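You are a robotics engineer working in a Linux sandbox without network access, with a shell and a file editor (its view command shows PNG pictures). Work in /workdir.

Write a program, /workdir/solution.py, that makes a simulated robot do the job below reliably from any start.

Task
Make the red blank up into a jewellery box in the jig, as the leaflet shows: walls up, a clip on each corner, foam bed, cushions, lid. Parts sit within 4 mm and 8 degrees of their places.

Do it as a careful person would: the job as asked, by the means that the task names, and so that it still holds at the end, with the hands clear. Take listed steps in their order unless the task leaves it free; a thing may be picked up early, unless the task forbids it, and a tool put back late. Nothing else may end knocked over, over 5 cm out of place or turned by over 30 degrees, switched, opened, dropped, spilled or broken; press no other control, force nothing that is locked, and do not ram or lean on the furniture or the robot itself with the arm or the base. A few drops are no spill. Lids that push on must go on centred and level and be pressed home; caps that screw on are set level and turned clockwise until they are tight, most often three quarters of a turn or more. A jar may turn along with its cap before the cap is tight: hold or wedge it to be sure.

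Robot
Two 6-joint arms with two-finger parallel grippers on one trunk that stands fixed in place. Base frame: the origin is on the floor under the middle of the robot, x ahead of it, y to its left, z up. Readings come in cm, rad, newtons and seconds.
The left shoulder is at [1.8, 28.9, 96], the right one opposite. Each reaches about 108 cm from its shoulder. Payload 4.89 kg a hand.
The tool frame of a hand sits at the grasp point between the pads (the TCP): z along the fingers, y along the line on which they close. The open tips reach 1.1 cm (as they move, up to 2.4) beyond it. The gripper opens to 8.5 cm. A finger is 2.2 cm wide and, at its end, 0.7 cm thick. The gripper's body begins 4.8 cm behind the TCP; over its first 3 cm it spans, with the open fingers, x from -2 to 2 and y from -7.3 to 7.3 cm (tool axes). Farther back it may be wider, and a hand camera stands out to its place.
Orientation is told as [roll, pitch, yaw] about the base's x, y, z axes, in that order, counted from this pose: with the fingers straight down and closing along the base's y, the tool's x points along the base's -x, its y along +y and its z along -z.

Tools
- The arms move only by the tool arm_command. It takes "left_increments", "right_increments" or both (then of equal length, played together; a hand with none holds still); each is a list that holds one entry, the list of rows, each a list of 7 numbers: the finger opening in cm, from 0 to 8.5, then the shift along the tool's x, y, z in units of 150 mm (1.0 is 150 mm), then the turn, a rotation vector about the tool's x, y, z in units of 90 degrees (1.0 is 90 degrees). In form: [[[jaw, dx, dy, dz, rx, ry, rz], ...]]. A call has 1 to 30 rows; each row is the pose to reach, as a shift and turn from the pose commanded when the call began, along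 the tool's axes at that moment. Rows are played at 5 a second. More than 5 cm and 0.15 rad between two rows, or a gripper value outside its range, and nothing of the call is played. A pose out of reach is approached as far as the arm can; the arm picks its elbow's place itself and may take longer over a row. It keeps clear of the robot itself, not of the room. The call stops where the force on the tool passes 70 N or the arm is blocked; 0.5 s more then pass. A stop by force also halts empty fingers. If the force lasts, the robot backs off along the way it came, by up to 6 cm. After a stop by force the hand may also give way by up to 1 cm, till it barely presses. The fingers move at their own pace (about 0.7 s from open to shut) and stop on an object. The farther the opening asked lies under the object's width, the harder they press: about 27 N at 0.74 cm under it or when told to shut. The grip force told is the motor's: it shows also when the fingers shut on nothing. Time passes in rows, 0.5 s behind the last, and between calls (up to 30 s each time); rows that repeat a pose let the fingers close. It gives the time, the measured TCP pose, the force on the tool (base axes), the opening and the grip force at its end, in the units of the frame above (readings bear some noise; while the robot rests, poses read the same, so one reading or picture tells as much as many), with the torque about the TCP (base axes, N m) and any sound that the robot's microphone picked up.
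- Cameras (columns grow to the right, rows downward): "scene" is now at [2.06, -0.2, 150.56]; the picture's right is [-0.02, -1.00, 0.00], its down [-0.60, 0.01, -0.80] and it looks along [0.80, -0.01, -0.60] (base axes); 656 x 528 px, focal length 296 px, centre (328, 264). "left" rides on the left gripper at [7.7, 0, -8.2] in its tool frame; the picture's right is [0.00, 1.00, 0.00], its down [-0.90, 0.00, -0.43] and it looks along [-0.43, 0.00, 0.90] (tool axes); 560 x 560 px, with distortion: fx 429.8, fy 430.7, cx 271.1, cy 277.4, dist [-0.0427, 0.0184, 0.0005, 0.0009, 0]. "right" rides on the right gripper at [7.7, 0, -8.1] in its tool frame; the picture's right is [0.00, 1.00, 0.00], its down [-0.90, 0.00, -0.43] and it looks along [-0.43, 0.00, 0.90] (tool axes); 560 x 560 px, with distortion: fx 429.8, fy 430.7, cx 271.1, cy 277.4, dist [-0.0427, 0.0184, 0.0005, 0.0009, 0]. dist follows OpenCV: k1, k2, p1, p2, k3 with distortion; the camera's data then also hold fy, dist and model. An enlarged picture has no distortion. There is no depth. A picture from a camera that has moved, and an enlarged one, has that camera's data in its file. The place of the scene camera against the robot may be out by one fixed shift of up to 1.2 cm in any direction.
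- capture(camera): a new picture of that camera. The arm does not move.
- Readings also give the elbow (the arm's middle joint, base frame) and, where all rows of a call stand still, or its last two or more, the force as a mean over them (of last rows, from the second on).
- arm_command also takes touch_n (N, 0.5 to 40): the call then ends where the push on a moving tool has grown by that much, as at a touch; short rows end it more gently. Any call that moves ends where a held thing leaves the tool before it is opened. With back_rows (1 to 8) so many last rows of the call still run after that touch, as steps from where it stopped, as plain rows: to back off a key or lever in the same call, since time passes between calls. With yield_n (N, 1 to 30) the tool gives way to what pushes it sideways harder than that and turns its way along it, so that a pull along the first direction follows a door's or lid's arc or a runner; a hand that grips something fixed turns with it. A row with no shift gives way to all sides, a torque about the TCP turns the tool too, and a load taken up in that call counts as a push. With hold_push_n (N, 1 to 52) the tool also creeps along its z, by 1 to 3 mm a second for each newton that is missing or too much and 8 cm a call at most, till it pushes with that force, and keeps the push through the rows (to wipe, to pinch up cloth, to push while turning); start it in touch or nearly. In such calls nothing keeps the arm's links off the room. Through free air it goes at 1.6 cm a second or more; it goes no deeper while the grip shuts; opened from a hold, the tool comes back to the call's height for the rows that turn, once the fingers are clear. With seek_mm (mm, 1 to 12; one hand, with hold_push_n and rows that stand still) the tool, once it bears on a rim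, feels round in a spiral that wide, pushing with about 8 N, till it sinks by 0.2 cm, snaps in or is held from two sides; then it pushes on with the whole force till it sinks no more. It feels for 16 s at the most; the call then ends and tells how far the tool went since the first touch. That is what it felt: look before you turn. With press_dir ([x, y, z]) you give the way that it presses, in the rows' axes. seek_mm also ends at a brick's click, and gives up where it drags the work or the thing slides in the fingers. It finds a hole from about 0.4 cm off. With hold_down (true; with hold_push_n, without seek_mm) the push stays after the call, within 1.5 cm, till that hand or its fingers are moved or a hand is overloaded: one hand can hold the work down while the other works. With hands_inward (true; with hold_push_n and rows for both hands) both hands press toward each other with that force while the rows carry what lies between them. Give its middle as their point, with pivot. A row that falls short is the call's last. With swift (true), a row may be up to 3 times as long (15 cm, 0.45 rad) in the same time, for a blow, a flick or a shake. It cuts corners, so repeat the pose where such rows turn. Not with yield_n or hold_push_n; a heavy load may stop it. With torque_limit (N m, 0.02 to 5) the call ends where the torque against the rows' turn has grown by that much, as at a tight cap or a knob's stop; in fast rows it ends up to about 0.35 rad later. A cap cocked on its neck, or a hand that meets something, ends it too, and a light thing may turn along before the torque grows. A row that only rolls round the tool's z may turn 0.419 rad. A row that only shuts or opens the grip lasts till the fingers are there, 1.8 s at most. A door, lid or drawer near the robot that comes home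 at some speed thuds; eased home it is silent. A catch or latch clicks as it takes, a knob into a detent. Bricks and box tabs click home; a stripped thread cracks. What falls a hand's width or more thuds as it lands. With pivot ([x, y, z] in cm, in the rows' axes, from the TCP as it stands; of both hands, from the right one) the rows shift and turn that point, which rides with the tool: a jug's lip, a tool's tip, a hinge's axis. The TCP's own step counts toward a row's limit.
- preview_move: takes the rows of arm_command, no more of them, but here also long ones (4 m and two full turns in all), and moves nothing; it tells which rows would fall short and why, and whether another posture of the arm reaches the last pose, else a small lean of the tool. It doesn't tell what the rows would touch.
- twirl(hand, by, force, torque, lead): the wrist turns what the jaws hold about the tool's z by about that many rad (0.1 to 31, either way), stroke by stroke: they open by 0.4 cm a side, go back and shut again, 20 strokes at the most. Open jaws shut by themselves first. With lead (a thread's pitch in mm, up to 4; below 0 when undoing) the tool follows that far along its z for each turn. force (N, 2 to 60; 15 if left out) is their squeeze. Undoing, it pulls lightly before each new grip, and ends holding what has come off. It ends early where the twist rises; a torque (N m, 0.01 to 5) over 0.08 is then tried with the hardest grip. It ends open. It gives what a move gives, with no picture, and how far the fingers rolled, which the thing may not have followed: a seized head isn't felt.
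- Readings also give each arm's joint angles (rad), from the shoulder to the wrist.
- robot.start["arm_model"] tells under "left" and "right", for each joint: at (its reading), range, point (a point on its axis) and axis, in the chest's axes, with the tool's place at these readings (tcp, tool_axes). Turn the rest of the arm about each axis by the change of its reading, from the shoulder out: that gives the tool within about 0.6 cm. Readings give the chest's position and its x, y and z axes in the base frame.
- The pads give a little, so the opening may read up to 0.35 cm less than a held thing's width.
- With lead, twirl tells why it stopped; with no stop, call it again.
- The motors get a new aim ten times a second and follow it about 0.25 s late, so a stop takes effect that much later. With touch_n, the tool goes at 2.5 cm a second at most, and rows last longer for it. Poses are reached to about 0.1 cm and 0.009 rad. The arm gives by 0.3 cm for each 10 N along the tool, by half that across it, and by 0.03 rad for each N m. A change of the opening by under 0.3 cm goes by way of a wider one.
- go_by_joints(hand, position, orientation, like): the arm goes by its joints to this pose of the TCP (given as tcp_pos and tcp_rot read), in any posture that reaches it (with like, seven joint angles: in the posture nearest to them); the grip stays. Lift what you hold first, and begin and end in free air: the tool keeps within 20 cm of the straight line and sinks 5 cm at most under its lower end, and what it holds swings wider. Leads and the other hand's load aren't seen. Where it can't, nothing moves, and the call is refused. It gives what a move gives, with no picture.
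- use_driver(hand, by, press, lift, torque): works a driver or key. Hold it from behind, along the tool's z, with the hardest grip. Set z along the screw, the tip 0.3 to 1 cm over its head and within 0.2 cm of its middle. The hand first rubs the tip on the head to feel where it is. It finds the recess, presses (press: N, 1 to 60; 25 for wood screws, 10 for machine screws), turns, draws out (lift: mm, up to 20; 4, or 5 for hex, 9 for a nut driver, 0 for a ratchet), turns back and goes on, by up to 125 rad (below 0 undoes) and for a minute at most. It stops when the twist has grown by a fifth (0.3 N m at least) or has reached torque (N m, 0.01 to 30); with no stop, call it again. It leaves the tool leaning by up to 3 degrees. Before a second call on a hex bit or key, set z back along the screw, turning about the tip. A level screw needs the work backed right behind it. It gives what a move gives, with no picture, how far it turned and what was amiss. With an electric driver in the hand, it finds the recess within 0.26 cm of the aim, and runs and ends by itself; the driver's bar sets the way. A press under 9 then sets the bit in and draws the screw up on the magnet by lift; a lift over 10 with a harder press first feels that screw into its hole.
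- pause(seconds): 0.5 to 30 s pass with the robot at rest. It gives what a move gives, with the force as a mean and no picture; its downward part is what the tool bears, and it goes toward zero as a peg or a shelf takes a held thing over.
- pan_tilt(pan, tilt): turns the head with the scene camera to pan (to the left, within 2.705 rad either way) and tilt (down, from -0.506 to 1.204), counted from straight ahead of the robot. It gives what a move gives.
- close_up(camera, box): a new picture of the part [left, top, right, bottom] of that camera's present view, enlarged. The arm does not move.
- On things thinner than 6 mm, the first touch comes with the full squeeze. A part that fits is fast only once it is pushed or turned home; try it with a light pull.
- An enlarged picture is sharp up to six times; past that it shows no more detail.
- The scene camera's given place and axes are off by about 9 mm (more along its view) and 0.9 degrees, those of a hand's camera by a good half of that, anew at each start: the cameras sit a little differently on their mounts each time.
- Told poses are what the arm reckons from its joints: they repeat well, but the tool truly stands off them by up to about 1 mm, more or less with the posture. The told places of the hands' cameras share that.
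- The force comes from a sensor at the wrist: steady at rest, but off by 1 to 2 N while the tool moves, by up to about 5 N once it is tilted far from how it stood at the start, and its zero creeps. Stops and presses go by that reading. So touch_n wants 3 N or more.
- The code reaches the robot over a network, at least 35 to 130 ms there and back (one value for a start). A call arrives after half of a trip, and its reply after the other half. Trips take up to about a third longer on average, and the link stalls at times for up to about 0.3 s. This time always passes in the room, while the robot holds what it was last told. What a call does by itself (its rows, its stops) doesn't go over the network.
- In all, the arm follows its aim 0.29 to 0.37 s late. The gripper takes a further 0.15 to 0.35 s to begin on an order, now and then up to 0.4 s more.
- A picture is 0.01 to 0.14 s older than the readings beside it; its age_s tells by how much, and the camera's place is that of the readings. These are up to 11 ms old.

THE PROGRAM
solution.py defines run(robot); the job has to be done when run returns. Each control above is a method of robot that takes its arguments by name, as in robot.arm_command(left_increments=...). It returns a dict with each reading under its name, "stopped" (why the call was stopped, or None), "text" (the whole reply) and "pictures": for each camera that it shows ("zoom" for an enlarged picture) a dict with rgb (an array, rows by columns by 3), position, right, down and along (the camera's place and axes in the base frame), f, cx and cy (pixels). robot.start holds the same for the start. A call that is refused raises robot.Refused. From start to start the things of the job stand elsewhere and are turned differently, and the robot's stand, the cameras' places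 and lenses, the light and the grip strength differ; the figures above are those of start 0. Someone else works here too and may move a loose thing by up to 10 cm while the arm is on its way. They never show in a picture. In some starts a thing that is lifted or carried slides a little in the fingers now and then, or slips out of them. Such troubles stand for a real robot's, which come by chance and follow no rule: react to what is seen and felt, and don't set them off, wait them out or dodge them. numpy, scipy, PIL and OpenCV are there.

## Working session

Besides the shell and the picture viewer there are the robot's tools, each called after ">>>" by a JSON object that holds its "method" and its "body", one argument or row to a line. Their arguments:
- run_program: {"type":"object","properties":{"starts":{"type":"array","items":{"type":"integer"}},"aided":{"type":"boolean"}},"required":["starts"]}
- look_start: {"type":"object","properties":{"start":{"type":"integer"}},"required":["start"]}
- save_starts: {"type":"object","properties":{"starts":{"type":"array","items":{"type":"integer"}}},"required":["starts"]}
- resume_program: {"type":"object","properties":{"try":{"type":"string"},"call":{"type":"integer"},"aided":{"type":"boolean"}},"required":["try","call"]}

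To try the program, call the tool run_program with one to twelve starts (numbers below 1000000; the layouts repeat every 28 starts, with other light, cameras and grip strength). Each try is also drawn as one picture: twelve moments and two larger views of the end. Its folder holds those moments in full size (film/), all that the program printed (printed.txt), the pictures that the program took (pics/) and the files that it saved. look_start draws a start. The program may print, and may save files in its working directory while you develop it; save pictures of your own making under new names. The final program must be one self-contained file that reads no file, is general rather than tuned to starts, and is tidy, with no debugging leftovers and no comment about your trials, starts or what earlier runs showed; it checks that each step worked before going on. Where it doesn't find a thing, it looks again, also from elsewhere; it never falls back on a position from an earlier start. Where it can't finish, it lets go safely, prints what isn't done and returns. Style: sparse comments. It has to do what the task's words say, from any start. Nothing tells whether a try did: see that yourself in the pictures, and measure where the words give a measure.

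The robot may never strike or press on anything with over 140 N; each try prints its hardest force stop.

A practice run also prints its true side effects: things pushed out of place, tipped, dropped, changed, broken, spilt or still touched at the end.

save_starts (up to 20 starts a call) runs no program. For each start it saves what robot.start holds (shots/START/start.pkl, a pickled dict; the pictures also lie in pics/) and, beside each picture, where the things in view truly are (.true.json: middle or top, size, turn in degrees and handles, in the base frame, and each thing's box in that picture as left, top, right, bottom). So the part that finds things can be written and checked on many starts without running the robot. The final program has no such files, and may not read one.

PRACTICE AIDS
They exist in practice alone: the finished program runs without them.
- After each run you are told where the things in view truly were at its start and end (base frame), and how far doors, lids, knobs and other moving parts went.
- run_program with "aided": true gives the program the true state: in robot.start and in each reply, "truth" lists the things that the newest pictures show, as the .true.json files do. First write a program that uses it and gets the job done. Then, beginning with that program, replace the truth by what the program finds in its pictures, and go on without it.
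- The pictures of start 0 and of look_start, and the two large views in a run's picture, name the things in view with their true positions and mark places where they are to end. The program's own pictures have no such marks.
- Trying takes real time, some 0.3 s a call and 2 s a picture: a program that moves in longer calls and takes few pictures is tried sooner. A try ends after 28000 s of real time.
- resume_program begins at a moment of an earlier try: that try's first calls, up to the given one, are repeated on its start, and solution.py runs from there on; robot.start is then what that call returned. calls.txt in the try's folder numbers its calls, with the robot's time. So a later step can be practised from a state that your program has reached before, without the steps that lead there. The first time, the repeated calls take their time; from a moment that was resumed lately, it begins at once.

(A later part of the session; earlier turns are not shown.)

```bash
cd /workdir/dev; cat c4_find.py c5_site.py
```

```text
# ---------------------------------------------------------------- finding things

def hues(view, blur=1.2):
    """Brightness and the shares of green and blue against red, with the camera's cast taken out."""
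    key = 'hues', blur
    if key not in view.cache:
        r, g, b = cv2.split(cv2.GaussianBlur(view.rgb.astype(np.float32), (0, 0), blur) * view.arm.balance + 2)
        view.cache[key] = r, g / r, b / r
    return view.cache[key]


def gold(view):
    r, g, b = hues(view)
    return (g > 0.3 + 0.8 * np.minimum(b, 0.45)) & (r > 18) & (b < 0.39 + 1.4 * np.clip(g - 0.78, 0, 0.25))


def beige(view):
    r, g, b = hues(view, 2.0)
    return (r > 35) & (b > 0.72) & (b < 0.89) & (g > 0.63 + 0.34 * b) & (g < 1.03)


def black(view):
    r, g, b = hues(view, 1.5)
    return (b > 0.9) & (g > 0.85) & (r < 0.5 * np.median(r[b < 0.7]))


def red(view):
    r, g, b = hues(view)
    return (g < 0.5) & (r > 30) & (b > 0.6 * g)


def rotation_grid(n):
    """Evenly spread rotations, on a spiral over the unit quaternions."""
    s = np.arange(n) + 0.5
    r, q, a, b = np.sqrt(s / n), np.sqrt(1 - s / n), 2 * pi * s / sqrt(2), 2 * pi * s / 1.533751168755
    return Rotation.from_quat(np.column_stack([r * np.sin(a), r * np.cos(a), q * np.sin(b), q * np.cos(b)])).as_matrix()


def tangent_planes(view, mask, n=24):
    """Planes through the camera that touch the mask from all sides."""
    pixels = cv2.convexHull(cv2.findNonZero(mask.astype(np.uint8)))[:, 0].astype(float)
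    ways = np.column_stack([np.cos(np.arange(n) * 2 * pi / n), np.sin(np.arange(n) * 2 * pi / n)])
    touch = pixels[(pixels @ ways.T).argmax(0)]
    keep = np.all((touch > 2) & (touch < view.size - 3), axis=1)
    normals = unit(np.column_stack([ways, -((touch - view.centre) * ways).sum(1) / view.f]))[keep] @ view.camera[:3, :3].T
    return np.column_stack([normals, normals @ view.camera[:3, 3]])


def wedge_in(planes, corners, rotations, give):
    """For each rotation, the place where the corners best touch the planes, and what misfit is left."""
    N = planes[:, :3]
    wanted = planes[:, 3] - (N @ (rotations @ corners.T)).max(2)
    w = np.ones_like(wanted)
    for _ in range(4):
        H = (w @ (N[:, :, None] * N[:, None]).reshape(-1, 9)).reshape(-1, 3, 3) + 1e-9 * np.eye(3)
        places = np.linalg.solve(H, ((w * wanted) @ N)[..., None])[..., 0]
        miss = ((places @ N.T - wanted) / give) ** 2
        w = 1 / (1 + miss)
    return places, np.log1p(miss).mean(1)


def guesses(planes, corners, rotations, give, count):
    """The poses that fit the planes best and differ from each other."""
    cost = wedge_in(planes, corners, rotations, give)[1]
    jolts = Rotation.from_rotvec(block(*[np.linspace(-1, 1, 5)] * 3))
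    found = []
    while len(found) < count and cost.min() < 1e3:
        R = rotations[cost.argmin()]
        cost[(rotations * R).sum((1, 2)) > 1 + 2 * cos(0.4)] = 1e3
        for size in (0.16, 0.06):
            near = (jolts ** size).as_matrix() @ R
            places, misfit = wedge_in(planes, corners, near, give)
            R = near[misfit.argmin()]
        found.append((misfit.min(), pose(places[misfit.argmin()], R)))
    return found


def silhouette(view, shape, T):
    mask = np.zeros(view.rgb.shape[:2], np.uint8)
    for corners in shape.pieces:
        cv2.fillConvexPoly(mask, cv2.convexHull(view.project(apply(T, corners)).round().astype(np.int32)), 1)
    return mask > 0


def evidence(view, shape, T, screens=()):
    """Length of the edges that a view bears out, less a part of those that it doesn't."""
    points, uv, normals = seen_edges(view, shape, T, screens)
    if not len(points):
        return 0.0
    play = shape.play * view.f / np.linalg.norm(T[:3, 3] - view.camera[:3, 3])
    offset, weight = nearest_edges(view, uv, normals, max(int(2 * play), 3))
    return (weight * np.exp(-(offset / max(1.5 * play, 1.5)) ** 2) - 0.3).sum() * shape.spacing


def disc(width):
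    k = max(int(width / 2), 1) * 2 + 1
    return cv2.getStructuringElement(cv2.MORPH_ELLIPSE, (k, k))


class Kind:
    """What a part looks like: its shape and colour, the thinnest piece of it, and how it may lie."""

    def __init__(self, name, shape, colour, thin, rotations, bridge=0.15):
        self.name, self.shape, self.colour, self.rotations = name, shape, colour, rotations
        self.thin, self.bridge = thin, bridge
        self.skin = shape.skin(0.4)
        self.radius = np.linalg.norm(shape.corners, axis=1).max()

    def accepts(self, edges, colour):
        return edges > 1.2 and colour > 0.5

    def mask(self, view, point, allowed):
        scale = view.f / np.linalg.norm(point - view.camera[:3, 3])
        mask = self.colour(view) & ~silhouette(view, fingers(view.gap), view.hand)
        if allowed and self.colour is not gold:
            pixels = np.dstack(np.meshgrid(*map(np.arange, view.size)))
            mask &= allowed(view.on_plane(pixels, point[2] - 1))
        mask = cv2.morphologyEx(mask.astype(np.uint8), cv2.MORPH_CLOSE, disc(0.1 * scale))
        return cv2.morphologyEx(mask, cv2.MORPH_OPEN, disc(self.thin * scale)), scale

    def blob(self, view, point, allowed):
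        """The patch of the part's colour that lies nearest to a point."""
        mask, scale = self.mask(view, point, allowed)
        size = self.radius * scale
        mask &= cv2.circle(np.zeros_like(mask), tuple(view.project(point).astype(int).tolist()), int(1.6 * size), 1, -1)
        n, labels, stats, middles = cv2.connectedComponentsWithStats(cv2.dilate(mask, disc(self.bridge * scale)))
        worth = stats[1:, 4] * np.exp(-(np.linalg.norm(middles[1:] - view.project(point), axis=1) / size) ** 2)
        if n < 2 or worth.max() < 0.05 * size ** 2:
            return None
        return (labels == worth.argmax() + 1) & (mask > 0)

    def refine(self, views, T, reach=1.0, screens=(), free=0.3):
        r = self.radius * reach
        return fit(views, self.shape, T, [max(r * k, 2.5 * self.shape.play) for k in (0.1, 0.06, 0.03, 0.0)],
                   slack=(0.2 * r,) * 3 + (free,) * 3, screens=screens)[0]

    def support(self, views, T, screens=()):
        """How well the views bear out a pose: by edges and by colour."""
        edges, colour = [], []
        for view in views:
            S = fit([view], self.shape, T, [3 * self.shape.play], (0.03,) * 3 + (0.003,) * 3, screens=screens)[0]
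            inside = silhouette(view, self.shape, S) & ~silhouette(view, fingers(view.gap), view.hand)
            edges.append(evidence(view, self.shape, S, screens) / self.radius)
            colour.append((self.colour(view) & inside).sum() / (inside.sum() + 1))
        return np.mean(edges), np.mean(colour)

    def locate(self, views, point, allowed=None, screens=(), count=10):
        """Candidate poses of the part near a point, the best first, each as (edge support, colour share, pose)."""
        blobs = [(view, self.blob(view, point, allowed)) for view in views]
        planes = [tangent_planes(view, blob) for view, blob in blobs if blob is not None]
        if not planes or sum(map(len, planes)) < 12:
            return []
        found = []
        for _, T in guesses(np.vstack(planes), self.shape.corners, self.rotations, 0.04 * self.radius, count):
            T = self.refine(views, T, screens=screens)
            if all(apart(T, other[2])[1] > 0.05 for other in found):
                found.append((*self.support(views, T, screens), T))
        return sorted(found, key=lambda f: -f[0] - 3 * f[1])


TURNS = rotation_grid(4000)
HALF_TURNS = TURNS[(TURNS[:, 2, 2] > 0) & (TURNS[:, 0, 0] > 0)]
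LYING = HALF_TURNS[HALF_TURNS[:, 2, 2] > 0.75]
CLIP = Kind('clip', clip_shape(), gold, 0.08, TURNS)
CUSHION = Kind('cushion', cushion_shape(), beige, 1.7, HALF_TURNS)
BED = Kind('foam bed', bed_shape(), black, 0.7, LYING)
LID = Kind('lid', lid_shape(), red, 1.0, LYING, 1.8)
BLANK = Kind('blank', blank_shape(), red, 1.0, LYING)


# ---------------------------------------------------------------- the bench

def plan_view(view, image, frame, xs, ys, z):
    """An image of a view laid on a level plane, and where the view covers the plane."""
    grid = np.dstack([*np.meshgrid(xs, ys, indexing='ij'), np.full((len(xs), len(ys)), z)])
    uv = view.project(apply(frame, grid))
    free = 1 - cv2.dilate(silhouette(view, fingers(view.gap), view.hand).astype(np.uint8), disc(20))
    return sample(image, uv), np.all((uv > 2) & (uv < view.size - 3), axis=2) & (sample(free, uv) > 0)


def jig_in(view, z):
    """The likeliest place of the jig in a view: a grey plate with four brown rails, on wood."""
    cell, mid = 0.25, view.on_plane(view.centre, z)
    steps = np.arange(-45, 45, cell)
    image, covered = plan_view(view, np.minimum(hues(view)[2], 1.1), level(mid), steps, steps, 0)
    image[~covered] = 0.6
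    u = np.arange(-11, 11.1, cell)
    best = (0, None)
    for yaw in np.radians(np.arange(-15, 16, 3)):
        p = np.dstack([*np.meshgrid(u, u, indexing='ij'), np.zeros((len(u), len(u)))]) @ turn(EZ * yaw)
        model = (abs(p[..., 0]) < 6.8) & (abs(p[..., 1]) < 8.3) & (JIG.depth(p + EZ) > 0.15)
        match = cv2.matchTemplate(image, model.astype(np.float32), cv2.TM_CCOEFF_NORMED)
        i, j = np.unravel_index(match.argmax(), match.shape)
        if match[i, j] > best[0]:
            best = match[i, j], level(mid + (steps[i] - u[0], steps[j] - u[0], 0), yaw)
    return best


def grey_balance(views, J):
    """Gains that make the jig's plate grey."""
    spots = apply(J, block(np.linspace(-3, 3, 9), np.linspace(-4, 4, 9), (0,)))
    colours = np.array([np.median(sample(view.rgb, view.project(spots)), axis=0) for view in views])
    return (1 / (colours / colours.mean(1, keepdims=True)).mean(0)).astype(np.float32)


def table_edges(views, J):
    """Where the table ends in front and on the right, in the jig's frame."""
    xs, ys = np.arange(-30, 10, 0.25), np.arange(-65, 0, 0.25)
    wooden = seen = 0
    for view in views:
        r, g, b = hues(view)
        image, covered = plan_view(view, ((b < 0.72) & (g > 0.68)).astype(np.float32), J, xs, ys, TABLE)
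        wooden, seen = wooden + image * covered, seen + covered
    front = wooden[:, ys > -38].sum(1) > 0.35 * seen[:, ys > -38].sum(1) + 1
    right = wooden[xs > -13].sum(0) > 0.35 * seen[xs > -13].sum(0) + 1
    return xs[max(np.flatnonzero(~front & (xs < -13)), default=0)], ys[max(np.flatnonzero(~right & (ys < -38)), default=0)]


def rim_match(views, J, shape, xs, ys):
    """For each place, how well the rim of an open box fits the views there, and at what yaw."""
    a, b, high = shape.corners.max(0)
    edges, seen = np.zeros((2, len(xs), len(ys))), 0
    for view in views:
        image, covered = plan_view(view, tones(view, 1.0), J, xs, ys, TABLE + high)
        for k in (0, 1):
            slope = np.linalg.norm(cv2.Sobel(image, cv2.CV_32F, k, 1 - k), axis=2) / 8
            edges[k] += np.sqrt(np.minimum(slope, 0.2)) * covered
        seen = seen + covered
    edges /= np.maximum(seen, 1)
    u, yaws = np.arange(-55, 56) * (xs[1] - xs[0]), np.radians(np.arange(-24, 25, 1.5))
    match = np.ones((len(yaws), len(xs), len(ys))) * (xs > 8.5 + a)[:, None]
    for n, yaw in enumerate(yaws):
        p = abs(np.dstack(np.meshgrid(u, u, indexing='ij')) @ turn(EZ * yaw)[:2, :2])
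        for k, (across, along) in enumerate([(a, b), (b, a)]):
            lines = np.exp(-((p[..., k] - across + 0.1) / 0.2) ** 2) * (p[..., 1 - k] < along)
            match[n] *= cv2.filter2D(edges[k], -1, lines / lines.sum(), borderType=cv2.BORDER_CONSTANT)
    return match.max(0), yaws[match.argmax(0)]


def trays_in(views, J):
    """The open boxes that stand behind the board."""
    xs, ys = np.arange(7, 31, 0.2), np.arange(-50, 26, 0.2)
    match, yaws = map(np.array, zip(*[rim_match(views, J, shape, xs, ys) for shape in TRAYS]))
    found = []
    for _ in TRAYS:
        k, i, j = np.unravel_index(match.argmax(), match.shape)
        T, agree = fit(views, TRAYS[k], J @ level((xs[i], ys[j], TABLE), yaws[k, i, j]), [0.3, 0.25, 0.2],
                       slack=(0.5, 0.5, 0.01, 0.001, 0.001, 0.05))
        log('tray', k, match[k, i, j], agree, (inv(J) @ T)[:3, 3], np.degrees(yaw_of(T)))
        match[k], match[..., abs(ys - ys[j]) < 10] = 0, 0
        if agree > 0.2:
            found.append((TRAYS[k], T))
    return found


def sightings(views, kind, z, allowed):
    """Places where several views agree that a part of that kind may lie, the likeliest first."""
    hits = []
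    for view in views:
        mask, scale = kind.mask(view, view.on_plane(view.centre, z), allowed)
        n, _, stats, middles = cv2.connectedComponentsWithStats(cv2.dilate(mask, disc(max(kind.bridge, 0.3) * scale)))
        for box, middle in zip(stats[1:], middles[1:]):
            point = view.on_plane(middle, z)
            size = kind.radius * view.f / np.linalg.norm(point - view.camera[:3, 3])
            if 0.25 < box[4] / size ** 2 < 5 and allowed(point):
                hits.append((min(box[4] / size ** 2, 1.2) * (np.linalg.norm(view.rays(middle)[:2]) < 0.8), point))
    places = []
    while hits:
        worth, points = np.array([h[0] for h in hits]) + 1e-3, np.array([h[1] for h in hits])
        near = np.linalg.norm(points[:, None] - points, axis=2) < 0.6 + 0.7 * kind.radius
        group = near[(near @ worth).argmax()]
        places.append((worth[group].sum(), np.average(points[group], axis=0, weights=worth[group] ** 2)))
        hits = [hit for hit, taken in zip(hits, group) if not taken]
    return places


class Ground:
    """The height of everything on the bench, as it is and with safety margins round it."""
    CELL, MARGINS = 0.1, (0.0, 0.1, 0.2, 0.35, 0.6, 1.2)

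    def __init__(self, J, solids):
        self.corner = J[:2, 3] + (-35, -70)
        height = np.full((750, 1400), J[2, 3] + TABLE, np.float32)
        for shape, T in solids:
            for corners in shape.pieces:
                self.add(height, apply(T, corners))
        self.maps = [cv2.dilate(height, disc(2 * m / self.CELL + 0.1)) + m / 2 if m else height for m in self.MARGINS]

    def cells(self, points):
        return np.clip(((points[..., :2] - self.corner) / self.CELL + 0.5).astype(np.int32), 0, (749, 1399))

    def add(self, height, corners):
        (i0, j0), (i1, j1) = self.cells(np.array([corners.min(0), corners.max(0)]))
        x, y = self.corner[0] + np.arange(i0, i1 + 1)[:, None] * self.CELL, self.corner[1] + np.arange(j0, j1 + 1) * self.CELL
        top, bottom = np.inf, -np.inf
        for a, b, c, d in np.unique(ConvexHull(corners).equations.round(5), axis=0):
            z = -(a * x + b * y + d - 0.02) / (c if abs(c) > 1e-4 else 1e-4)
            top, bottom = (np.minimum(top, z), bottom) if c > -1e-4 else (top, np.maximum(bottom, z))
        patch = height[i0:i1 + 1, j0:j1 + 1]
        patch[:] = np.where(top >= bottom, np.maximum(patch, top), patch)

    def room(self, points):
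        """How far the ground stays level with the points all round each of them."""
        flat = (abs(self.maps[0] - points[0, 2]) < 0.15).astype(np.uint8)
        return cv2.distanceTransform(flat, cv2.DIST_L2, 5)[tuple(self.cells(points).T)] * self.CELL

    def sunk(self, points, level=0):
        """How deep each point lies under the ground."""
        cells = self.cells(points)
        return self.maps[level][cells[..., 0], cells[..., 1]] - points[..., 2]

    def clearance(self, points):
        """The widest margin that all the points keep; below zero where they run into something."""
        points = points[self.sunk(points, -1) > 0]
        if not len(points):
            return self.MARGINS[-1]
        for level in range(len(self.MARGINS) - 2, -1, -1):
            depth = self.sunk(points, level)
            points = points[depth > 0]
            if not len(points):
                return self.MARGINS[level]
        return -0.1 * depth.max() - 0.004 * len(points)
```

```bash
cd /workdir/dev; cat c6_grasp.py; cat dbg.py off.py lg.sh
```

```text
# ---------------------------------------------------------------- grasps

class Grasp:
    """A tool pose in a part's frame, with the width it holds and what it costs to rely on it."""

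    def __init__(self, axes, tip, width, cost, play, fits=True):
        self.tool = pose(tip - axes[:, 2] * tip_reach(width), axes)
        self.width, self.opening, self.cost, self.fits = width, width + 2 * play, cost, fits


def grasps_across(shape, y, middle, width, depths, sides, least, spacing):
    """Tool axes, tip place and pad area of the grips that close along y on two faces of a shape."""
    skin = shape.skin(spacing)
    skin = skin[shape.depth(skin) > -0.01] - middle
    across = skin @ y
    faces = [skin[abs(across - s * width / 2) < 0.06] for s in (1, -1)]
    beside = skin[(abs(across) > width / 2 + 0.08) & (abs(across) < width / 2 + 1.5)]
    for angle in np.radians(np.arange(0, 360, 15)):
        z = turn(y * angle) @ np.roll(y, 1)
        x = np.cross(y, z)
        flat = np.column_stack([x, z])
        patches, others = [(face @ flat).astype(np.float32) for face in faces], beside @ flat
        for side, depth in itertools.product(sides, depths):
            tip = min(p[:, 1].min() for p in patches) + depth
            held = [p[(abs(p[:, 0] - side) < 1.1) & (p[:, 1] < tip) & (p[:, 1] > tip - 3.5)] for p in patches]
            if min(map(len, held)) < 3 or np.any((abs(others[:, 0] - side) < 1.25) & (others[:, 1] < tip + 0.15)):
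                continue
            area = cv2.intersectConvexConvex(*map(cv2.convexHull, held))[0]
            if area > least:
                for s in (1, -1):
                    yield np.column_stack([s * x, s * y, z]), middle + side * x + tip * z, area


def clip_grasps():
    found, depths, sides = [], (0.6, 0.85, 1.1, 1.4, 1.7), np.arange(-1.6, 1.7, 0.27)
    for y, middle, width, cost in [(EY, -0.84 * EY, 0.72, 0), (EX, -0.84 * EX, 0.72, 0), (EZ, 0 * EZ, 1.6, 0.6),
                                   (EX, 0 * EX, 2.4, 0.4), (EY, 0 * EY, 2.4, 0.4)]:
        for axes, tip, area in grasps_across(CLIP.shape, y, middle, width, depths, sides, 0.3, 0.08):
            fits = width < 1 and area > 0.75 and axes[2, 2] < -0.85 and tip[2] - 1.1 * abs(axes[2, 0]) > -0.36
            hidden = axes[:, 0] @ (1, 1, 0) > 0
            found.append(Grasp(axes, tip, width, cost + 1 / area + 0.3 * hidden, 0.4, fits))
    return found


def cushion_grasps():
    found, solid = [], Shape([rounded((1.8, 3.15, 1.35), 0.2)])
    for y, width, cost in [(EX, 3.6, 0), (EZ, 2.7, 0), (EY, 6.3, 0.5)]:
        for axes, tip, area in grasps_across(solid, y, 0 * y, width, (0.9, 1.4, 2.0, 2.6), np.arange(-2.1, 2.2, 0.7), 0.9, 0.15):
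            off = np.linalg.norm(tip - axes[:, 2] * (tip @ axes[:, 2]))
            found.append(Grasp(axes, tip, width, cost + 1.5 / area + 0.3 * off, 0.45))
    return found


def handle_grasps(y, top, width, depth, play):
    """Grips from above on a bar that runs through a part's middle."""
    found = []
    for lean, s in itertools.product(np.radians(np.arange(-35, 36, 5)), (1, -1)):
        z = turn(y * lean) @ -EZ
        tip = EZ * (top - depth + 1.1 * abs(sin(lean)))
        found.append(Grasp(np.column_stack([s * np.cross(y, z), s * y, z]), tip, width, abs(lean), play))
    return found


def cramped(clearance):
    return 10 - 30 * clearance if clearance < 0 else float(np.interp(clearance, Ground.MARGINS, (6, 2.5, 0.9, 0.3, 0.1, 0)))


def strain(arm, tool, grasp, ground):
    """What speaks against the hand opening and closing at a pose; infinite where it can't."""
    back = shifted(tool, -6 * tool[:3, 2])
    postures = [arm.posture(T) for T in (tool, raised(tool, 7), back)]
    if not all(postures):
        return np.inf
    wide = hand_points(grasp.opening)
    points = [apply(tool, wide), apply(tool, hand_points(grasp.width)), apply(between(tool, back, 0.5), wide[::3]), apply(back, wide[::3])]
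    return (cramped(ground.clearance(np.vstack(points))) + 2 / min(p[0] for p in postures) ** 2
            + 4 * max(max(abs(p[1]) for p in postures) - 2.7, 0))


def plan(arm, T, grasps, targets, ground, tried=()):
    """The cheapest grasp to take a part from pose T to one of the targets, given as (cost, pose, is its final place)."""
    tools = np.array([g.tool for g in grasps])

    def leaning(P):
        tilt = np.arccos(np.clip(-tools[:, :3, 2] @ P[2, :3], -1, 1))
        return np.where(tilt < 1.1, (tilt / 0.7) ** 2, np.inf)

    unfit = np.array([0 if g.fits else np.inf for g in grasps])
    picking = leaning(T) + [g.cost for g in grasps]
    for tool in tried:
        picking += 3 * np.exp(-np.linalg.norm(abs(T @ tools)[:, :3, :3] - abs(tool)[:3, :3], axis=(1, 2)) ** 2 / 0.1)
    placing = np.array([cost + leaning(P) + (unfit if final else 0) for cost, P, final in targets])
    best = (np.inf, None, None)
    for i in np.argsort(picking + placing.min(0)):
        if picking[i] + placing[:, i].min() >= best[0]:
            break
        so_far = picking[i] + strain(arm, T @ tools[i], grasps[i], ground)
        for k in np.argsort(placing[:, i]):
            if so_far + placing[k, i] + 0.2 >= best[0]:
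                break
            cost = so_far + placing[k, i] + strain(arm, targets[k][1] @ tools[i], grasps[i], ground)
            if cost < best[0]:
                best = cost, grasps[i], targets[k]
    return best

import pickle as _pk, time as _time, types as _types
_T0 = _time.time()
_LF = open('log.txt', 'w')
_LOG = {'n': 0, 'truth': {}}
def _fmt(x):
    if isinstance(x, (tuple, list)): return [_fmt(y) for y in x]
    if isinstance(x, (np.ndarray, float, np.floating)): return np.round(np.asarray(x, float), 3).tolist()
    return x
def log(*a):
    print('[%d %.0fs]' % (_LOG['n'], _time.time() - _T0), *[str(_fmt(x)).replace(',', '').replace("'", '') for x in a], file=_LF, flush=True)
def dump_view(v):
    return dict(png=cv2.imencode('.png', v.rgb)[1], f=v.f, centre=v.centre, hand=v.hand, gap=v.gap, side=v.arm.side, mount=v.arm.mount, told=v.arm.told_mount)
def save(name, views=(), **kw):
    _pk.dump(dict(views=[dump_view(v) for v in views], truth=_LOG['truth'], **kw), open('%04d_%s.pkl' % (_LOG['n'], name), 'wb'))
class Spy:
    def __init__(s, robot):
        s.r = robot; s.start = robot.start; s.Refused = robot.Refused; _LOG['truth'] = robot.start.get('truth'); s.last = robot.start; s.verbose = False
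    def __getattr__(s, name):
        fn = getattr(s.r, name)
        def call(**kw):
            r = fn(**kw); _LOG['n'] += 1
            if 'time_s' in r: s.last = r
            if r.get('pictures'): _LOG['truth'] = r.get('truth')
            extra = [l for l in r['text'].split('\n') if not l.startswith(('left', 'right', 'time', 'chest', 'head')) and 'times; it has' not in l]
            if name == 'arm_command':
                h = 'left' if 'left_increments' in kw else 'right'
                if s.verbose or [l for l in extra if not l.startswith('stop')] or r['stopped']:
                    log('  ', h, r[h + '_tcp_pos'], r[h + '_tcp_rot'], 'F', r[h + '_force'], 'gap', r[h + '_finger_gap'], r[h + '_finger_force'], (r['stopped'] or '')[:95], [l[:160] for l in extra if not l.startswith('stop')])
            elif extra: log('  ', name, extra)
            return r
        return call
def truth(name):
    t = _LOG['truth'] or []
    if isinstance(t, dict): t = t['things']
    return [x for x in t if x['name'] == name]
NAMES = {'clip': 'corner clip', 'cushion': 'ring cushion', 'foam bed': 'foam bed', 'lid': 'ribboned lid', 'blank': 'red tray blank'}
def err(kind, T):
    ts = truth(NAMES[kind.name])
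    if not ts: return 'no truth'
    t = min(ts, key=lambda t: np.linalg.norm(t['centre'] - T[:3, 3]))
    return 'ERR', np.round(T[:3, 3] - t['centre'], 2), t['tilt'], t['yaw']
def walls(arm=None):
    if arm is not None and _LOG['truth']: arm.look()
    return sorted((t['name'][15:-5], t['now']) for t in _LOG['truth'] or [] if 'red tray blank ' in t['name']), [(t['centre'], t['yaw'], t['tilt']) for t in truth('red tray blank')]
def checkpoint(b, name='state'):
    arms = {a.side: dict(mount=a.mount, balance=a.balance, aim=a.aim, jaw=a.jaw) for a in (b.left, b.right)}
    trays = [(TRAYS.index(s), T) for s, T in b.fixed if s in TRAYS]
    parts = [(p.kind.name, p.pose, p.fitted) for p in b.parts]
    r = b.right.robot
    _pk.dump(dict(arms=arms, J=b.J, trays=trays, parts=parts, edges=(b.front, b.end), start=dict(r.start), last={k: v for k, v in r.last.items() if k != 'pictures'}, n=_LOG['n']),
             open('%04d_%s.ckp' % (_LOG['n'], name), 'wb'))
def restore(robot, path):
    d = _pk.load(open(path, 'rb')); robot.start = d['start']; robot.last = d['last']; _LOG['n'] = d['n']
    b = Job(robot); b.working = b.right; b.J = d['J']; b.front, b.end = d['edges']
    for a in (b.left, b.right):
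        a.read(d['last']); a.__dict__.update(d['arms'][a.side])
    b.fixed = [(FIXTURE, b.J), (BEHIND, b.J)] + [(TRAYS[k], T) for k, T in d['trays']]
    for name, T, fitted in d['parts']:
        p = Part({k.name: k for k in (CLIP, CUSHION, BED, LID, BLANK)}[name], T); p.fitted = fitted; b.parts.append(p)
        if name == 'blank' and fitted: p.shape = BOX
    return b
import pickle,types,glob,sys,os,time,json
for _f in sorted(glob.glob('/workdir/dev/c[0-9]_*.py')): exec(compile(open(_f).read(),_f,'exec'))
np.set_printoptions(precision=3,suppress=True,linewidth=160)
def log(*a): print(*a)
def save(*a,**k): pass
_st=pickle.load(open('/workdir/shots/0/start.pkl','rb'))
def mkarm(side='right'): return Arm(types.SimpleNamespace(start=_st),side)
def load(path,arm=None):
    d=pickle.load(open(path,'rb')); vs=[]
    for v in d['views']:
        if arm is None or arm.side!=v['side']:
            arm=mkarm(v['side']); arm.mount=v['mount']; arm.told_mount=v['told']
        arm.gap=v['gap']
        vs.append(View(dict(rgb=cv2.imdecode(v['png'],1),f=v['f'],cx=v['centre'][0],cy=v['centre'][1]),v['hand'],arm))
    d['views']=vs
    return d
def draw(view,items,screens=(),im=None,r=1):
    im=view.rgb[...,::-1].copy() if im is None else im
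    for k,(shape,T) in enumerate(items):
        _,uv,_=seen_edges(view,shape,T,screens)
        for p in uv: cv2.circle(im,tuple((p*16).round().astype(int)),int(r*16),[(0,255,0),(255,0,255),(255,255,0),(0,0,255)][k%4],-1,cv2.LINE_AA,4)
    return im
def sheet(ims,out='/workdir/v/a.png',cols=3,size=500):
    ims=[cv2.resize(i,(size,size),interpolation=cv2.INTER_AREA) for i in ims]
    while len(ims)%cols: ims.append(ims[0]*0)
    cv2.imwrite(out,np.vstack([np.hstack(ims[i:i+cols]) for i in range(0,len(ims),cols)]))
def things(d,name):
    t=d['truth'] or []
    if isinstance(t,dict): t=t['things']
    return [x for x in t if x['name']==name]
def sharp(views,shape,Ts,screens=(),blur=1.0):
    s=[]
    for v,T in zip(views,Ts):
        _,uv,n=seen_edges(v,shape,T,screens)
        g=contrast(v,uv,n,0,blur)[:,0]; s.append(np.sqrt(g))
    return np.concatenate(s).mean()
def tune(views,make,p,Ts,steps=(0.08,0.04,0.02,0.01),reach=(0.08,0.05),slack=(1,1,1,.3,.3,.3),blur=1.0):
    p=dict(p)
    for st in steps:
        sh=make(**p); Ts=[fit([v],sh,T,reach,slack)[0] for v,T in zip(views,Ts)]
        best=sharp(views,sh,Ts,blur=blur)
        for k in p:
            for sg in (1,-1):
                while True:
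                    q=dict(p); q[k]=round(p[k]+sg*st,3)
                    try: s=sharp(views,make(**q),Ts,blur=blur)
                    except Exception: break
                    if s>best: best,p=s,q
                    else: break
        print(st,best,p)
    return p,Ts
def wb(run):
    d=load(glob.glob(run+'/*_cal.pkl')[0]); cs=[]
    for v in d['views']:
        uv=v.project(apply(d['jig'],block(np.linspace(-3,3,9),np.linspace(-4,4,9),(0,))))
        cs.append(np.median(sample(v.rgb,uv),axis=0))
    c=np.mean([c/c.mean() for c in cs],axis=0)
    return (1/c).astype(np.float32)
#!/bin/bash
# lg.sh run_dir from_pattern [width]
cut -c1-400 /workdir/runs/$1/log.txt | sed -n "/$2/,\$p" | grep -v -E "descend|lower |  first|^\[[0-9]+ [0-9]+s\] tray" | sed -E 's/ [0-9]+s\]/]/; s/stopped in row ([0-9]+) \((right|left) hand\)/stop\1/; s/the force on the tool changed by as much.*/touch/; s/\[\[\[far ([0-9.]+)\] \[left ([0-9.]+)\] \[near ([0-9.]+)\] \[right ([0-9.]+)\]\]/W \1 \2 \3 \4/; s/([0-9]\.[0-9]{2})[0-9]/\1/g' | cut -c1-${3:-190}
```

```bash
cd /workdir/dev; cat c7_bench.py
```

```text
# ---------------------------------------------------------------- looking and handling

SWEEP = [(-4, 17), (-5, 4), (13, 10), (15, -5), (13, -18), (15, -31), (6, -42), (-5, -32), (-5, -15)]
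LEFT_SWEEP = [(0, 42), (-4, 26), (12, 32), (8, 54), (-8, 52)]


class Part:
    def __init__(self, kind, T):
        self.kind, self.shape, self.pose = kind, kind.shape, T
        self.fitted = self.lost = False


class Bench:
    """The two arms and what they know of the bench."""

    def __init__(self, robot):
        self.left, self.right = Arm(robot, 'left'), Arm(robot, 'right')
        self.J, self.fixed, self.parts, self.views = None, [], [], []
        self.front = self.end = -np.inf
        self.working = self.left

    def at(self, x, y, z=0.0):
        return apply(self.J, (x, y, z))

    def ground(self, without=None):
        return Ground(self.J, self.fixed + [(p.shape, p.pose) for p in self.parts if p is not without])

    def screens(self, point, without=None):
        """The things that may hide a place from a camera."""
        solids = self.fixed[2:] + [(p.shape, p.pose) for p in self.parts if p is not without]
        near = [(shape, T) for shape, T in solids if shape.depth(apply(inv(T), point)) < 9]
        return [(FIXTURE, self.J, -0.15)] + [(shape, T, -0.05) for shape, T in near]

    def on_table(self, points):
        q = apply(inv(self.J), points)
        return (q[..., 0] > self.front - 0.5) & (q[..., 0] < 27) & (q[..., 1] > self.end - 0.5) & (q[..., 1] < 62)

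    def travel(self, arm, target, ground, load=np.zeros((0, 3)), jaw=None, hold=2):
        """Goes to a pose, no higher over the things on the way than it has to."""
        route = [arm.aim] + arm.spins(arm.aim, target)
        points = np.vstack([hand_points(arm.jaw)[::4], hand_points(arm.jaw if jaw is None else jaw)[::4], load])
        steps = [between(A, B, k) for A, B in zip(route, route[1:]) for k in (0, 0.33, 0.67)] + [target]
        lifts = [(T[2, 3], ground.sunk(apply(T, points), -1).max() + 0.6) for T in steps]
        height = max((z + lift for z, lift in lifts if lift > 0), default=0)
        high = [raised(T, max(height - T[2, 3], 0)) for T in route]
        if high[0][2, 3] > route[0][2, 3]:
            high.insert(0, high[0])
        if high[-1][2, 3] > target[2, 3]:
            high += [high[-1], target]
        return arm.move(*high, step=4.7, swing=0.145, jaw=jaw, hold=hold)

    def sight(self, arm, point, distance, ground, lean, spin):
        """The reachable and clear pose nearest to the wanted one that looks at a point."""
        for extra, more in itertools.product((0, 4, 9), (0, 0.1, 0.2, 0.3, 0.45, 0.6)):
            T = arm.sighting(point, distance + extra, lean + more, spin)
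            posture = arm.posture(T)
            if posture and posture[0] > 2 and (not ground or ground.sunk(apply(T, hand_points(8.5)[::4]), -1).max() < -0.7):
                return T

    def viewpoints(self, arm, point, kind, ground, count):
        """Poses that show a part well and from different sides."""
        options = []
        marks = point + block((-0.4, 0.4), (-0.4, 0.4), (0.2,)) * kind.radius
        for lean, spin in itertools.product((0.05, 0.3, 0.55), np.linspace(-2.7, 2.7, 9)):
            T = self.sight(arm, point, 20 + 0.9 * kind.radius, ground, lean, spin)
            if T is not None:
                way = unit((T @ arm.mount)[:3, 3] - point)
                blocked = (ground.sunk(marks[:, None] + np.arange(1, 10, 0.15)[:, None] * way) > 0).any(1).mean()
                options.append((way[2] - blocked, way, spin, T))
        chosen = []
        while options and len(chosen) < count:
            worth = [w + 2 * min([0.6] + [np.linalg.norm(way - other[1]) for other in chosen]) for w, way, _, _ in options]
            chosen.append(options.pop(int(np.argmax(worth))))
        chosen.sort(key=lambda option: option[2])
        now = arm.posture(arm.aim)
        return [option[3] for option in (chosen[::-1] if now and now[1] > 0 else chosen)]

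    def shoot(self, arm, poses, ground, point=None, width=None):
        views = []
        if arm is not self.working:
            self.park(self.working)
            self.working = arm
        for T in poses:
            if T is not None:
                self.travel(arm, T, ground, jaw=8.5) if ground else arm.go(T, jaw=8.5, hold=2)
                views.append(arm.look(point, width))
        return views

    def views_of(self, arm, kind, point, part=None, count=3):
        poses = self.viewpoints(arm, point, kind, self.ground(part), count)
        ground = self.ground()
        return self.shoot(arm, poses, ground, point, 2.4 * kind.radius + 3.5)

    def inspect(self, arm, kind, point, part=None):
        """The pose of a part of that kind near a point, or None."""
        views = self.views = self.views_of(arm, kind, point, part)
        found = kind.locate(views, point, self.on_table, self.screens(point, part))
        log('inspect', kind.name, point - self.J[:3, 3], [(f[0], f[1], round(np.degrees(tilt_of(f[2])))) for f in found[:2]], found and err(kind, found[0][2]))
        save('inspect', views, kind=kind.name, point=point, J=self.J, balance=arm.balance, edges=(self.front, self.end))
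        if not found or not kind.accepts(*found[0][:2]):
            return None
        # A cushion's top and bottom look alike; one on its side has most likely rolled away from the jig.
        T, top = found[0][2], EZ + 0.3 * unit(point - self.J[:3, 3]) + (0.6 * part.pose[:3, 2] if part else 0)
        return T @ pose(R=DOWN) if kind is CUSHION and T[:3, 2] @ top < 0 else T

    def calibrate(self, arm, J, slack):
        """Fits the jig and the camera's mount to views from all round, and notes the camera's colour cast."""
        ways = [(0.3, -1.6, 27), (0.15, 0, 27), (0.55, 0, 30), (0.3, 1.6, 27), (0.45, 2.8, 27)]
        poses = [self.sight(arm, J[:3, 3], distance, None, lean, spin) for lean, spin, distance in ways]
        views = self.shoot(arm, poses, None, J[:3, 3], 24)
        for hunt in (2.5, 1.0):
            J, agree = fit(views, JIG, J, [0.4, 0.3, 0.3, 0.2, 0.15, 0.1, 0.1], (*[slack] * 3, 0.001, 0.001, slack / 15), hunt=hunt, mount=True)
        log('jig', arm.side, agree, J[:3, 3], yaw_of(J))
        if agree > 0.6:
            arm.balance = grey_balance(views, J)
            return level(J[:3, 3], yaw_of(J))
        arm.mount = arm.told_mount

    def park(self, arm):
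        target = arm.leaning((50, 1.15 * arm.base[1], 105), 0.2)
        self.travel(arm, target, self.ground(), jaw=8.5) if self.fixed else arm.go(target)

    def find_jig(self):
        arm = self.right
        for x, y in [(80, -10), (80, -32), (78, 10), (62, -12), (92, -15)]:
            views = self.shoot(arm, [self.sight(arm, np.array([x, y, 75.0]), 50, None, 0.45, -2.8)], None)
            match, J = jig_in(views[0], 75.0) if views else (0, None)
            self.J = self.calibrate(arm, J, 3.0) if match > 0.55 else None
            if self.J is not None:
                self.fixed = [(FIXTURE, self.J), (BEHIND, self.J)]
                return
        raise Trouble('the jig was not found')

    def overlook(self, arm, places, distance=34):
        """Wide views from straight above places in the jig's frame."""
        ground = self.ground()
        return self.shoot(arm, [self.sight(arm, self.at(x, y), distance, ground, 0.45, 2.8) for x, y in places], ground)

    def gather(self, arm, views, kind, count, z=0.0):
        """Up to that many parts of a kind that the views hint at, besides the known ones."""
        found = []
        for worth, point in sightings(views, kind, self.J[2, 3] + z, self.on_table)[:count + 5]:
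            known = [p.pose[:3, 3] for p in self.parts if p.kind is kind]
            if len(found) == count or any(np.linalg.norm((point - q)[:2]) < 0.8 * kind.radius for q in known):
                continue
            T = self.inspect(arm, kind, point)
            if T is not None and all(np.linalg.norm(T[:3, 3] - q) > 0.5 * kind.radius for q in known):
                found.append(Part(kind, T))
                self.parts.append(found[-1])
        return found

    def survey(self):
        views = self.overlook(self.right, SWEEP)
        self.front, self.end = table_edges(views, self.J)
        self.fixed += trays_in(views, self.J)
        save('survey', views, J=self.J, balance=self.right.balance)
        for kind, count, z in [(BED, 1, 0), (CUSHION, 2, 0), (CLIP, 4, 0), (BLANK, 1, RAILS)]:
            self.gather(self.right, views, kind, count, z)
        self.calibrate(self.left, self.J, 0.15)
        self.gather(self.left, self.overlook(self.left, LEFT_SWEEP[:1], 40), LID, 1, 0.7)

    def search(self, arm, kind, near=None):
        """A part of that kind that is not known yet: looks round a place first, then everywhere."""
        sweeps = [(self.right, SWEEP), (self.left, LEFT_SWEEP)][::1 if arm is self.right else -1]
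        rounds = [(*sweep, distance) for distance in (34, 27) for sweep in sweeps]
        if near is not None:
            x, y, _ = apply(inv(self.J), near)
            rounds.insert(0, (arm, [(x, y + 6), (x, y - 6)], 36))
        for eye, places, distance in rounds:
            found = self.gather(eye, self.overlook(eye, places, distance), kind, 1, 0.7)
            if found:
                return found[0]
        raise Trouble(f'a {kind.name} was not found')

    def renew(self, arm, part):
        """Looks where a part is now."""
        others = [p.pose[:3, 3] for p in self.parts if p.kind is part.kind and p is not part]
        T = None if part.lost else self.inspect(arm, part.kind, part.pose[:3, 3], part)
        if T is None or any(np.linalg.norm(T[:3, 3] - q) < 0.5 * part.kind.radius for q in others):
            self.parts.remove(part)
            T = self.search(arm, part.kind, part.pose[:3, 3]).pose
            self.parts[-1] = part
        part.pose, part.lost = T, False

    def take(self, arm, part, grasp, sure):
        """Grips a part, unless it is no longer there; tells whether the fingers hold it."""
        kind, tool = part.kind, part.pose @ grasp.tool
        back = shifted(tool, -6 * tool[:3, 2])
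        self.travel(arm, back, self.ground(), jaw=grasp.opening)
        views, screens = [arm.look(part.pose[:3, 3], 2.4 * kind.radius + 1.5)], self.screens(part.pose[:3, 3], part)
        T = fit(views, kind.shape, part.pose, [0.25, 0.15, 0.1], (0.03, 0.03, 0.01, 0.003, 0.003, 0.02), screens=screens)[0]
        support = kind.support(views, T, screens)
        log('take', kind.name, support, T[:3, 3] - part.pose[:3, 3], err(kind, T))
        save('take', views, kind=kind.name, T=part.pose, J=self.J, balance=arm.balance)
        if kind.accepts(*support):
            tool = T @ grasp.tool
        elif not sure:
            return False
        arm.move(shifted(tool, -3 * tool[:3, 2]), step=1.5, hold=1)
        arm.move(tool, step=0.6, hold=2, touch_n=6)
        if apart(arm.pose, tool)[0] < 0.35:
            arm.grip(grasp.width - 0.8)
            log('gripped', grasp.width, arm.gap, arm.force)
            if arm.holds(grasp.width):
                return True
        self.release(arm, grasp)
        return False

    def release(self, arm, grasp):
        arm.grip(grasp.opening)
        arm.move(shifted(arm.aim, -4 * arm.aim[:3, 2]), step=1.2)

    def in_hand(self, arm, kind, held):
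        """The pose of a part in the hand, where it can only have slid and turned between the pads."""
        view, found = arm.look(apply(arm.pose, held[:3, 3]), 2.4 * kind.radius + 0.5), []
        pad = pose(EZ * (tip_reach(arm.gap) - 0.5))
        for angle, hunt in [(0, 0), (0, 0.7), (0.2, 0.7), (-0.2, 0.7), (0.45, 0.7), (-0.45, 0.7)]:
            T = arm.pose @ pad @ pose(R=turn(EY * angle)) @ inv(pad) @ held
            T = fit([view], kind.shape, T, [0.3, 0.2, 0.12, 0.08, 0.06], (0.3, 0.01, 0.3, 0.003, 0.15, 0.003), arm.pose[:3, :3], hunt=hunt)[0]
            found.append((evidence(view, kind.shape, T) / kind.radius - 0.5 * abs(angle) - 0.2 * hunt, T))
        edges, T = max(found, key=lambda f: f[0])
        log('in hand', kind.name, [f[0] for f in found], (inv(arm.pose) @ T)[:3, 3] - held[:3, 3], turn_of(inv(arm.pose) @ T @ inv(held)), err(kind, T))
        save('hand', [view], kind=kind.name, held=held, T=T, J=self.J, balance=arm.balance)
        return inv(arm.pose) @ T if edges > 0.4 else None

    def carry(self, arm, part, grasp, target):
        """Takes a gripped part to a pose; gives its pose in the hand then, or None if it is not seen there."""
        held = inv(grasp.tool)
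        self.travel(arm, target @ grasp.tool, self.ground(part), apply(held, part.kind.skin[::3]))
        part.pose, part.lost = arm.pose @ held, not arm.holds(grasp.width)
        return None if part.lost else self.in_hand(arm, part.kind, held)

    def set_down(self, arm, part, grasp, target):
        held = self.carry(arm, part, grasp, raised(target, 1.3))
        if arm.holds(grasp.width):
            if held is not None and arm.posture(target @ inv(held)):
                arm.move(raised(target, 1.3) @ inv(held), step=1)
            arm.move(raised(arm.aim, -1.3 if held is not None else -2), step=0.4, hold=1, touch_n=4)
            part.pose = target
        self.release(arm, grasp)

    def stages(self, part, rests):
        """Targets for laying a part down on a free stretch of the board, in each of the given ways."""
        points = apply(self.J, block(np.arange(-11, 8), np.arange(-36, 40), (BOARD,)))
        worth = (np.minimum(self.ground(part).room(points) - part.kind.radius, 4.5)
                 - 0.1 * abs(np.linalg.norm((points - self.right.base)[:, :2], axis=1) - 72))
        targets = []
        for _ in range(2):
            spot = points[worth.argmax()]
            worth[np.linalg.norm(points - spot, axis=1) < 9] -= 10
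            for (cost, R), yaw in itertools.product(rests, np.arange(12) * pi / 6):
                targets.append((cost, pose(spot - EZ * (part.kind.shape.corners @ R[2]).min(), turn(EZ * yaw) @ R), False))
        return targets

    def pointing(self, arm, point, spin=0.0):
        """The most upright pose that puts the lowest edge of the shut finger tips on a point."""
        for lean in np.arange(0.03, 0.8, 0.05):
            T = arm.leaning(point, lean, spin)
            edge = -np.sign(T[2, :2].round(3)) * (1.1, 0.7)
            T = shifted(T, -T[:3, :3] @ (*edge, tip_reach(0)))
            if all(posture and posture[0] > 1.5 for posture in map(arm.posture, (T, raised(T, 4)))):
                return T
        raise Trouble('the box is out of reach')

    def press(self, arm, point, force, depth, pull=(0, 0)):
        """Presses on a point with shut fingers, up to a force or a depth; gives how far down they got.

        Sideways the fingers give way, but for a pull that is a share of the push.
        """
        T = self.pointing(arm, point)
        self.travel(arm, raised(T, 1.5), self.ground(), jaw=0, hold=3)
        zero, push = arm.force, np.zeros(3)
        arm.move(T, step=0.6, hold=1)
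        for _ in range(int(2 * depth + force / 5) + 3):
            aside = np.clip(0.025 * (push[:2] + np.multiply(pull, push[2])), -0.3, 0.3) * (push[2] > 4)
            arm.move(shifted(arm.aim, (*aside, -min(0.45, 0.03 * force))), hold=2)
            push, sunk = arm.force - zero, T[2, 3] - arm.pose[2, 3]
            if push[2] > force or sunk > depth or arm.stopped:
                break
        log('press', apply(inv(self.J), point), push, sunk)
        arm.move(shifted(arm.pose, -1.5 * T[:3, 2]), step=1.0)
        return sunk

    def clear_hands(self):
        """Sets down whatever the hands still hold and takes them away."""
        for arm in (self.right, self.left):
            if arm.gap > arm.jaw + 0.12:
                arm.move(raised(arm.aim, -15), step=0.5, touch_n=5)
                arm.grip(arm.gap + 1)
        self.park(self.working)
```

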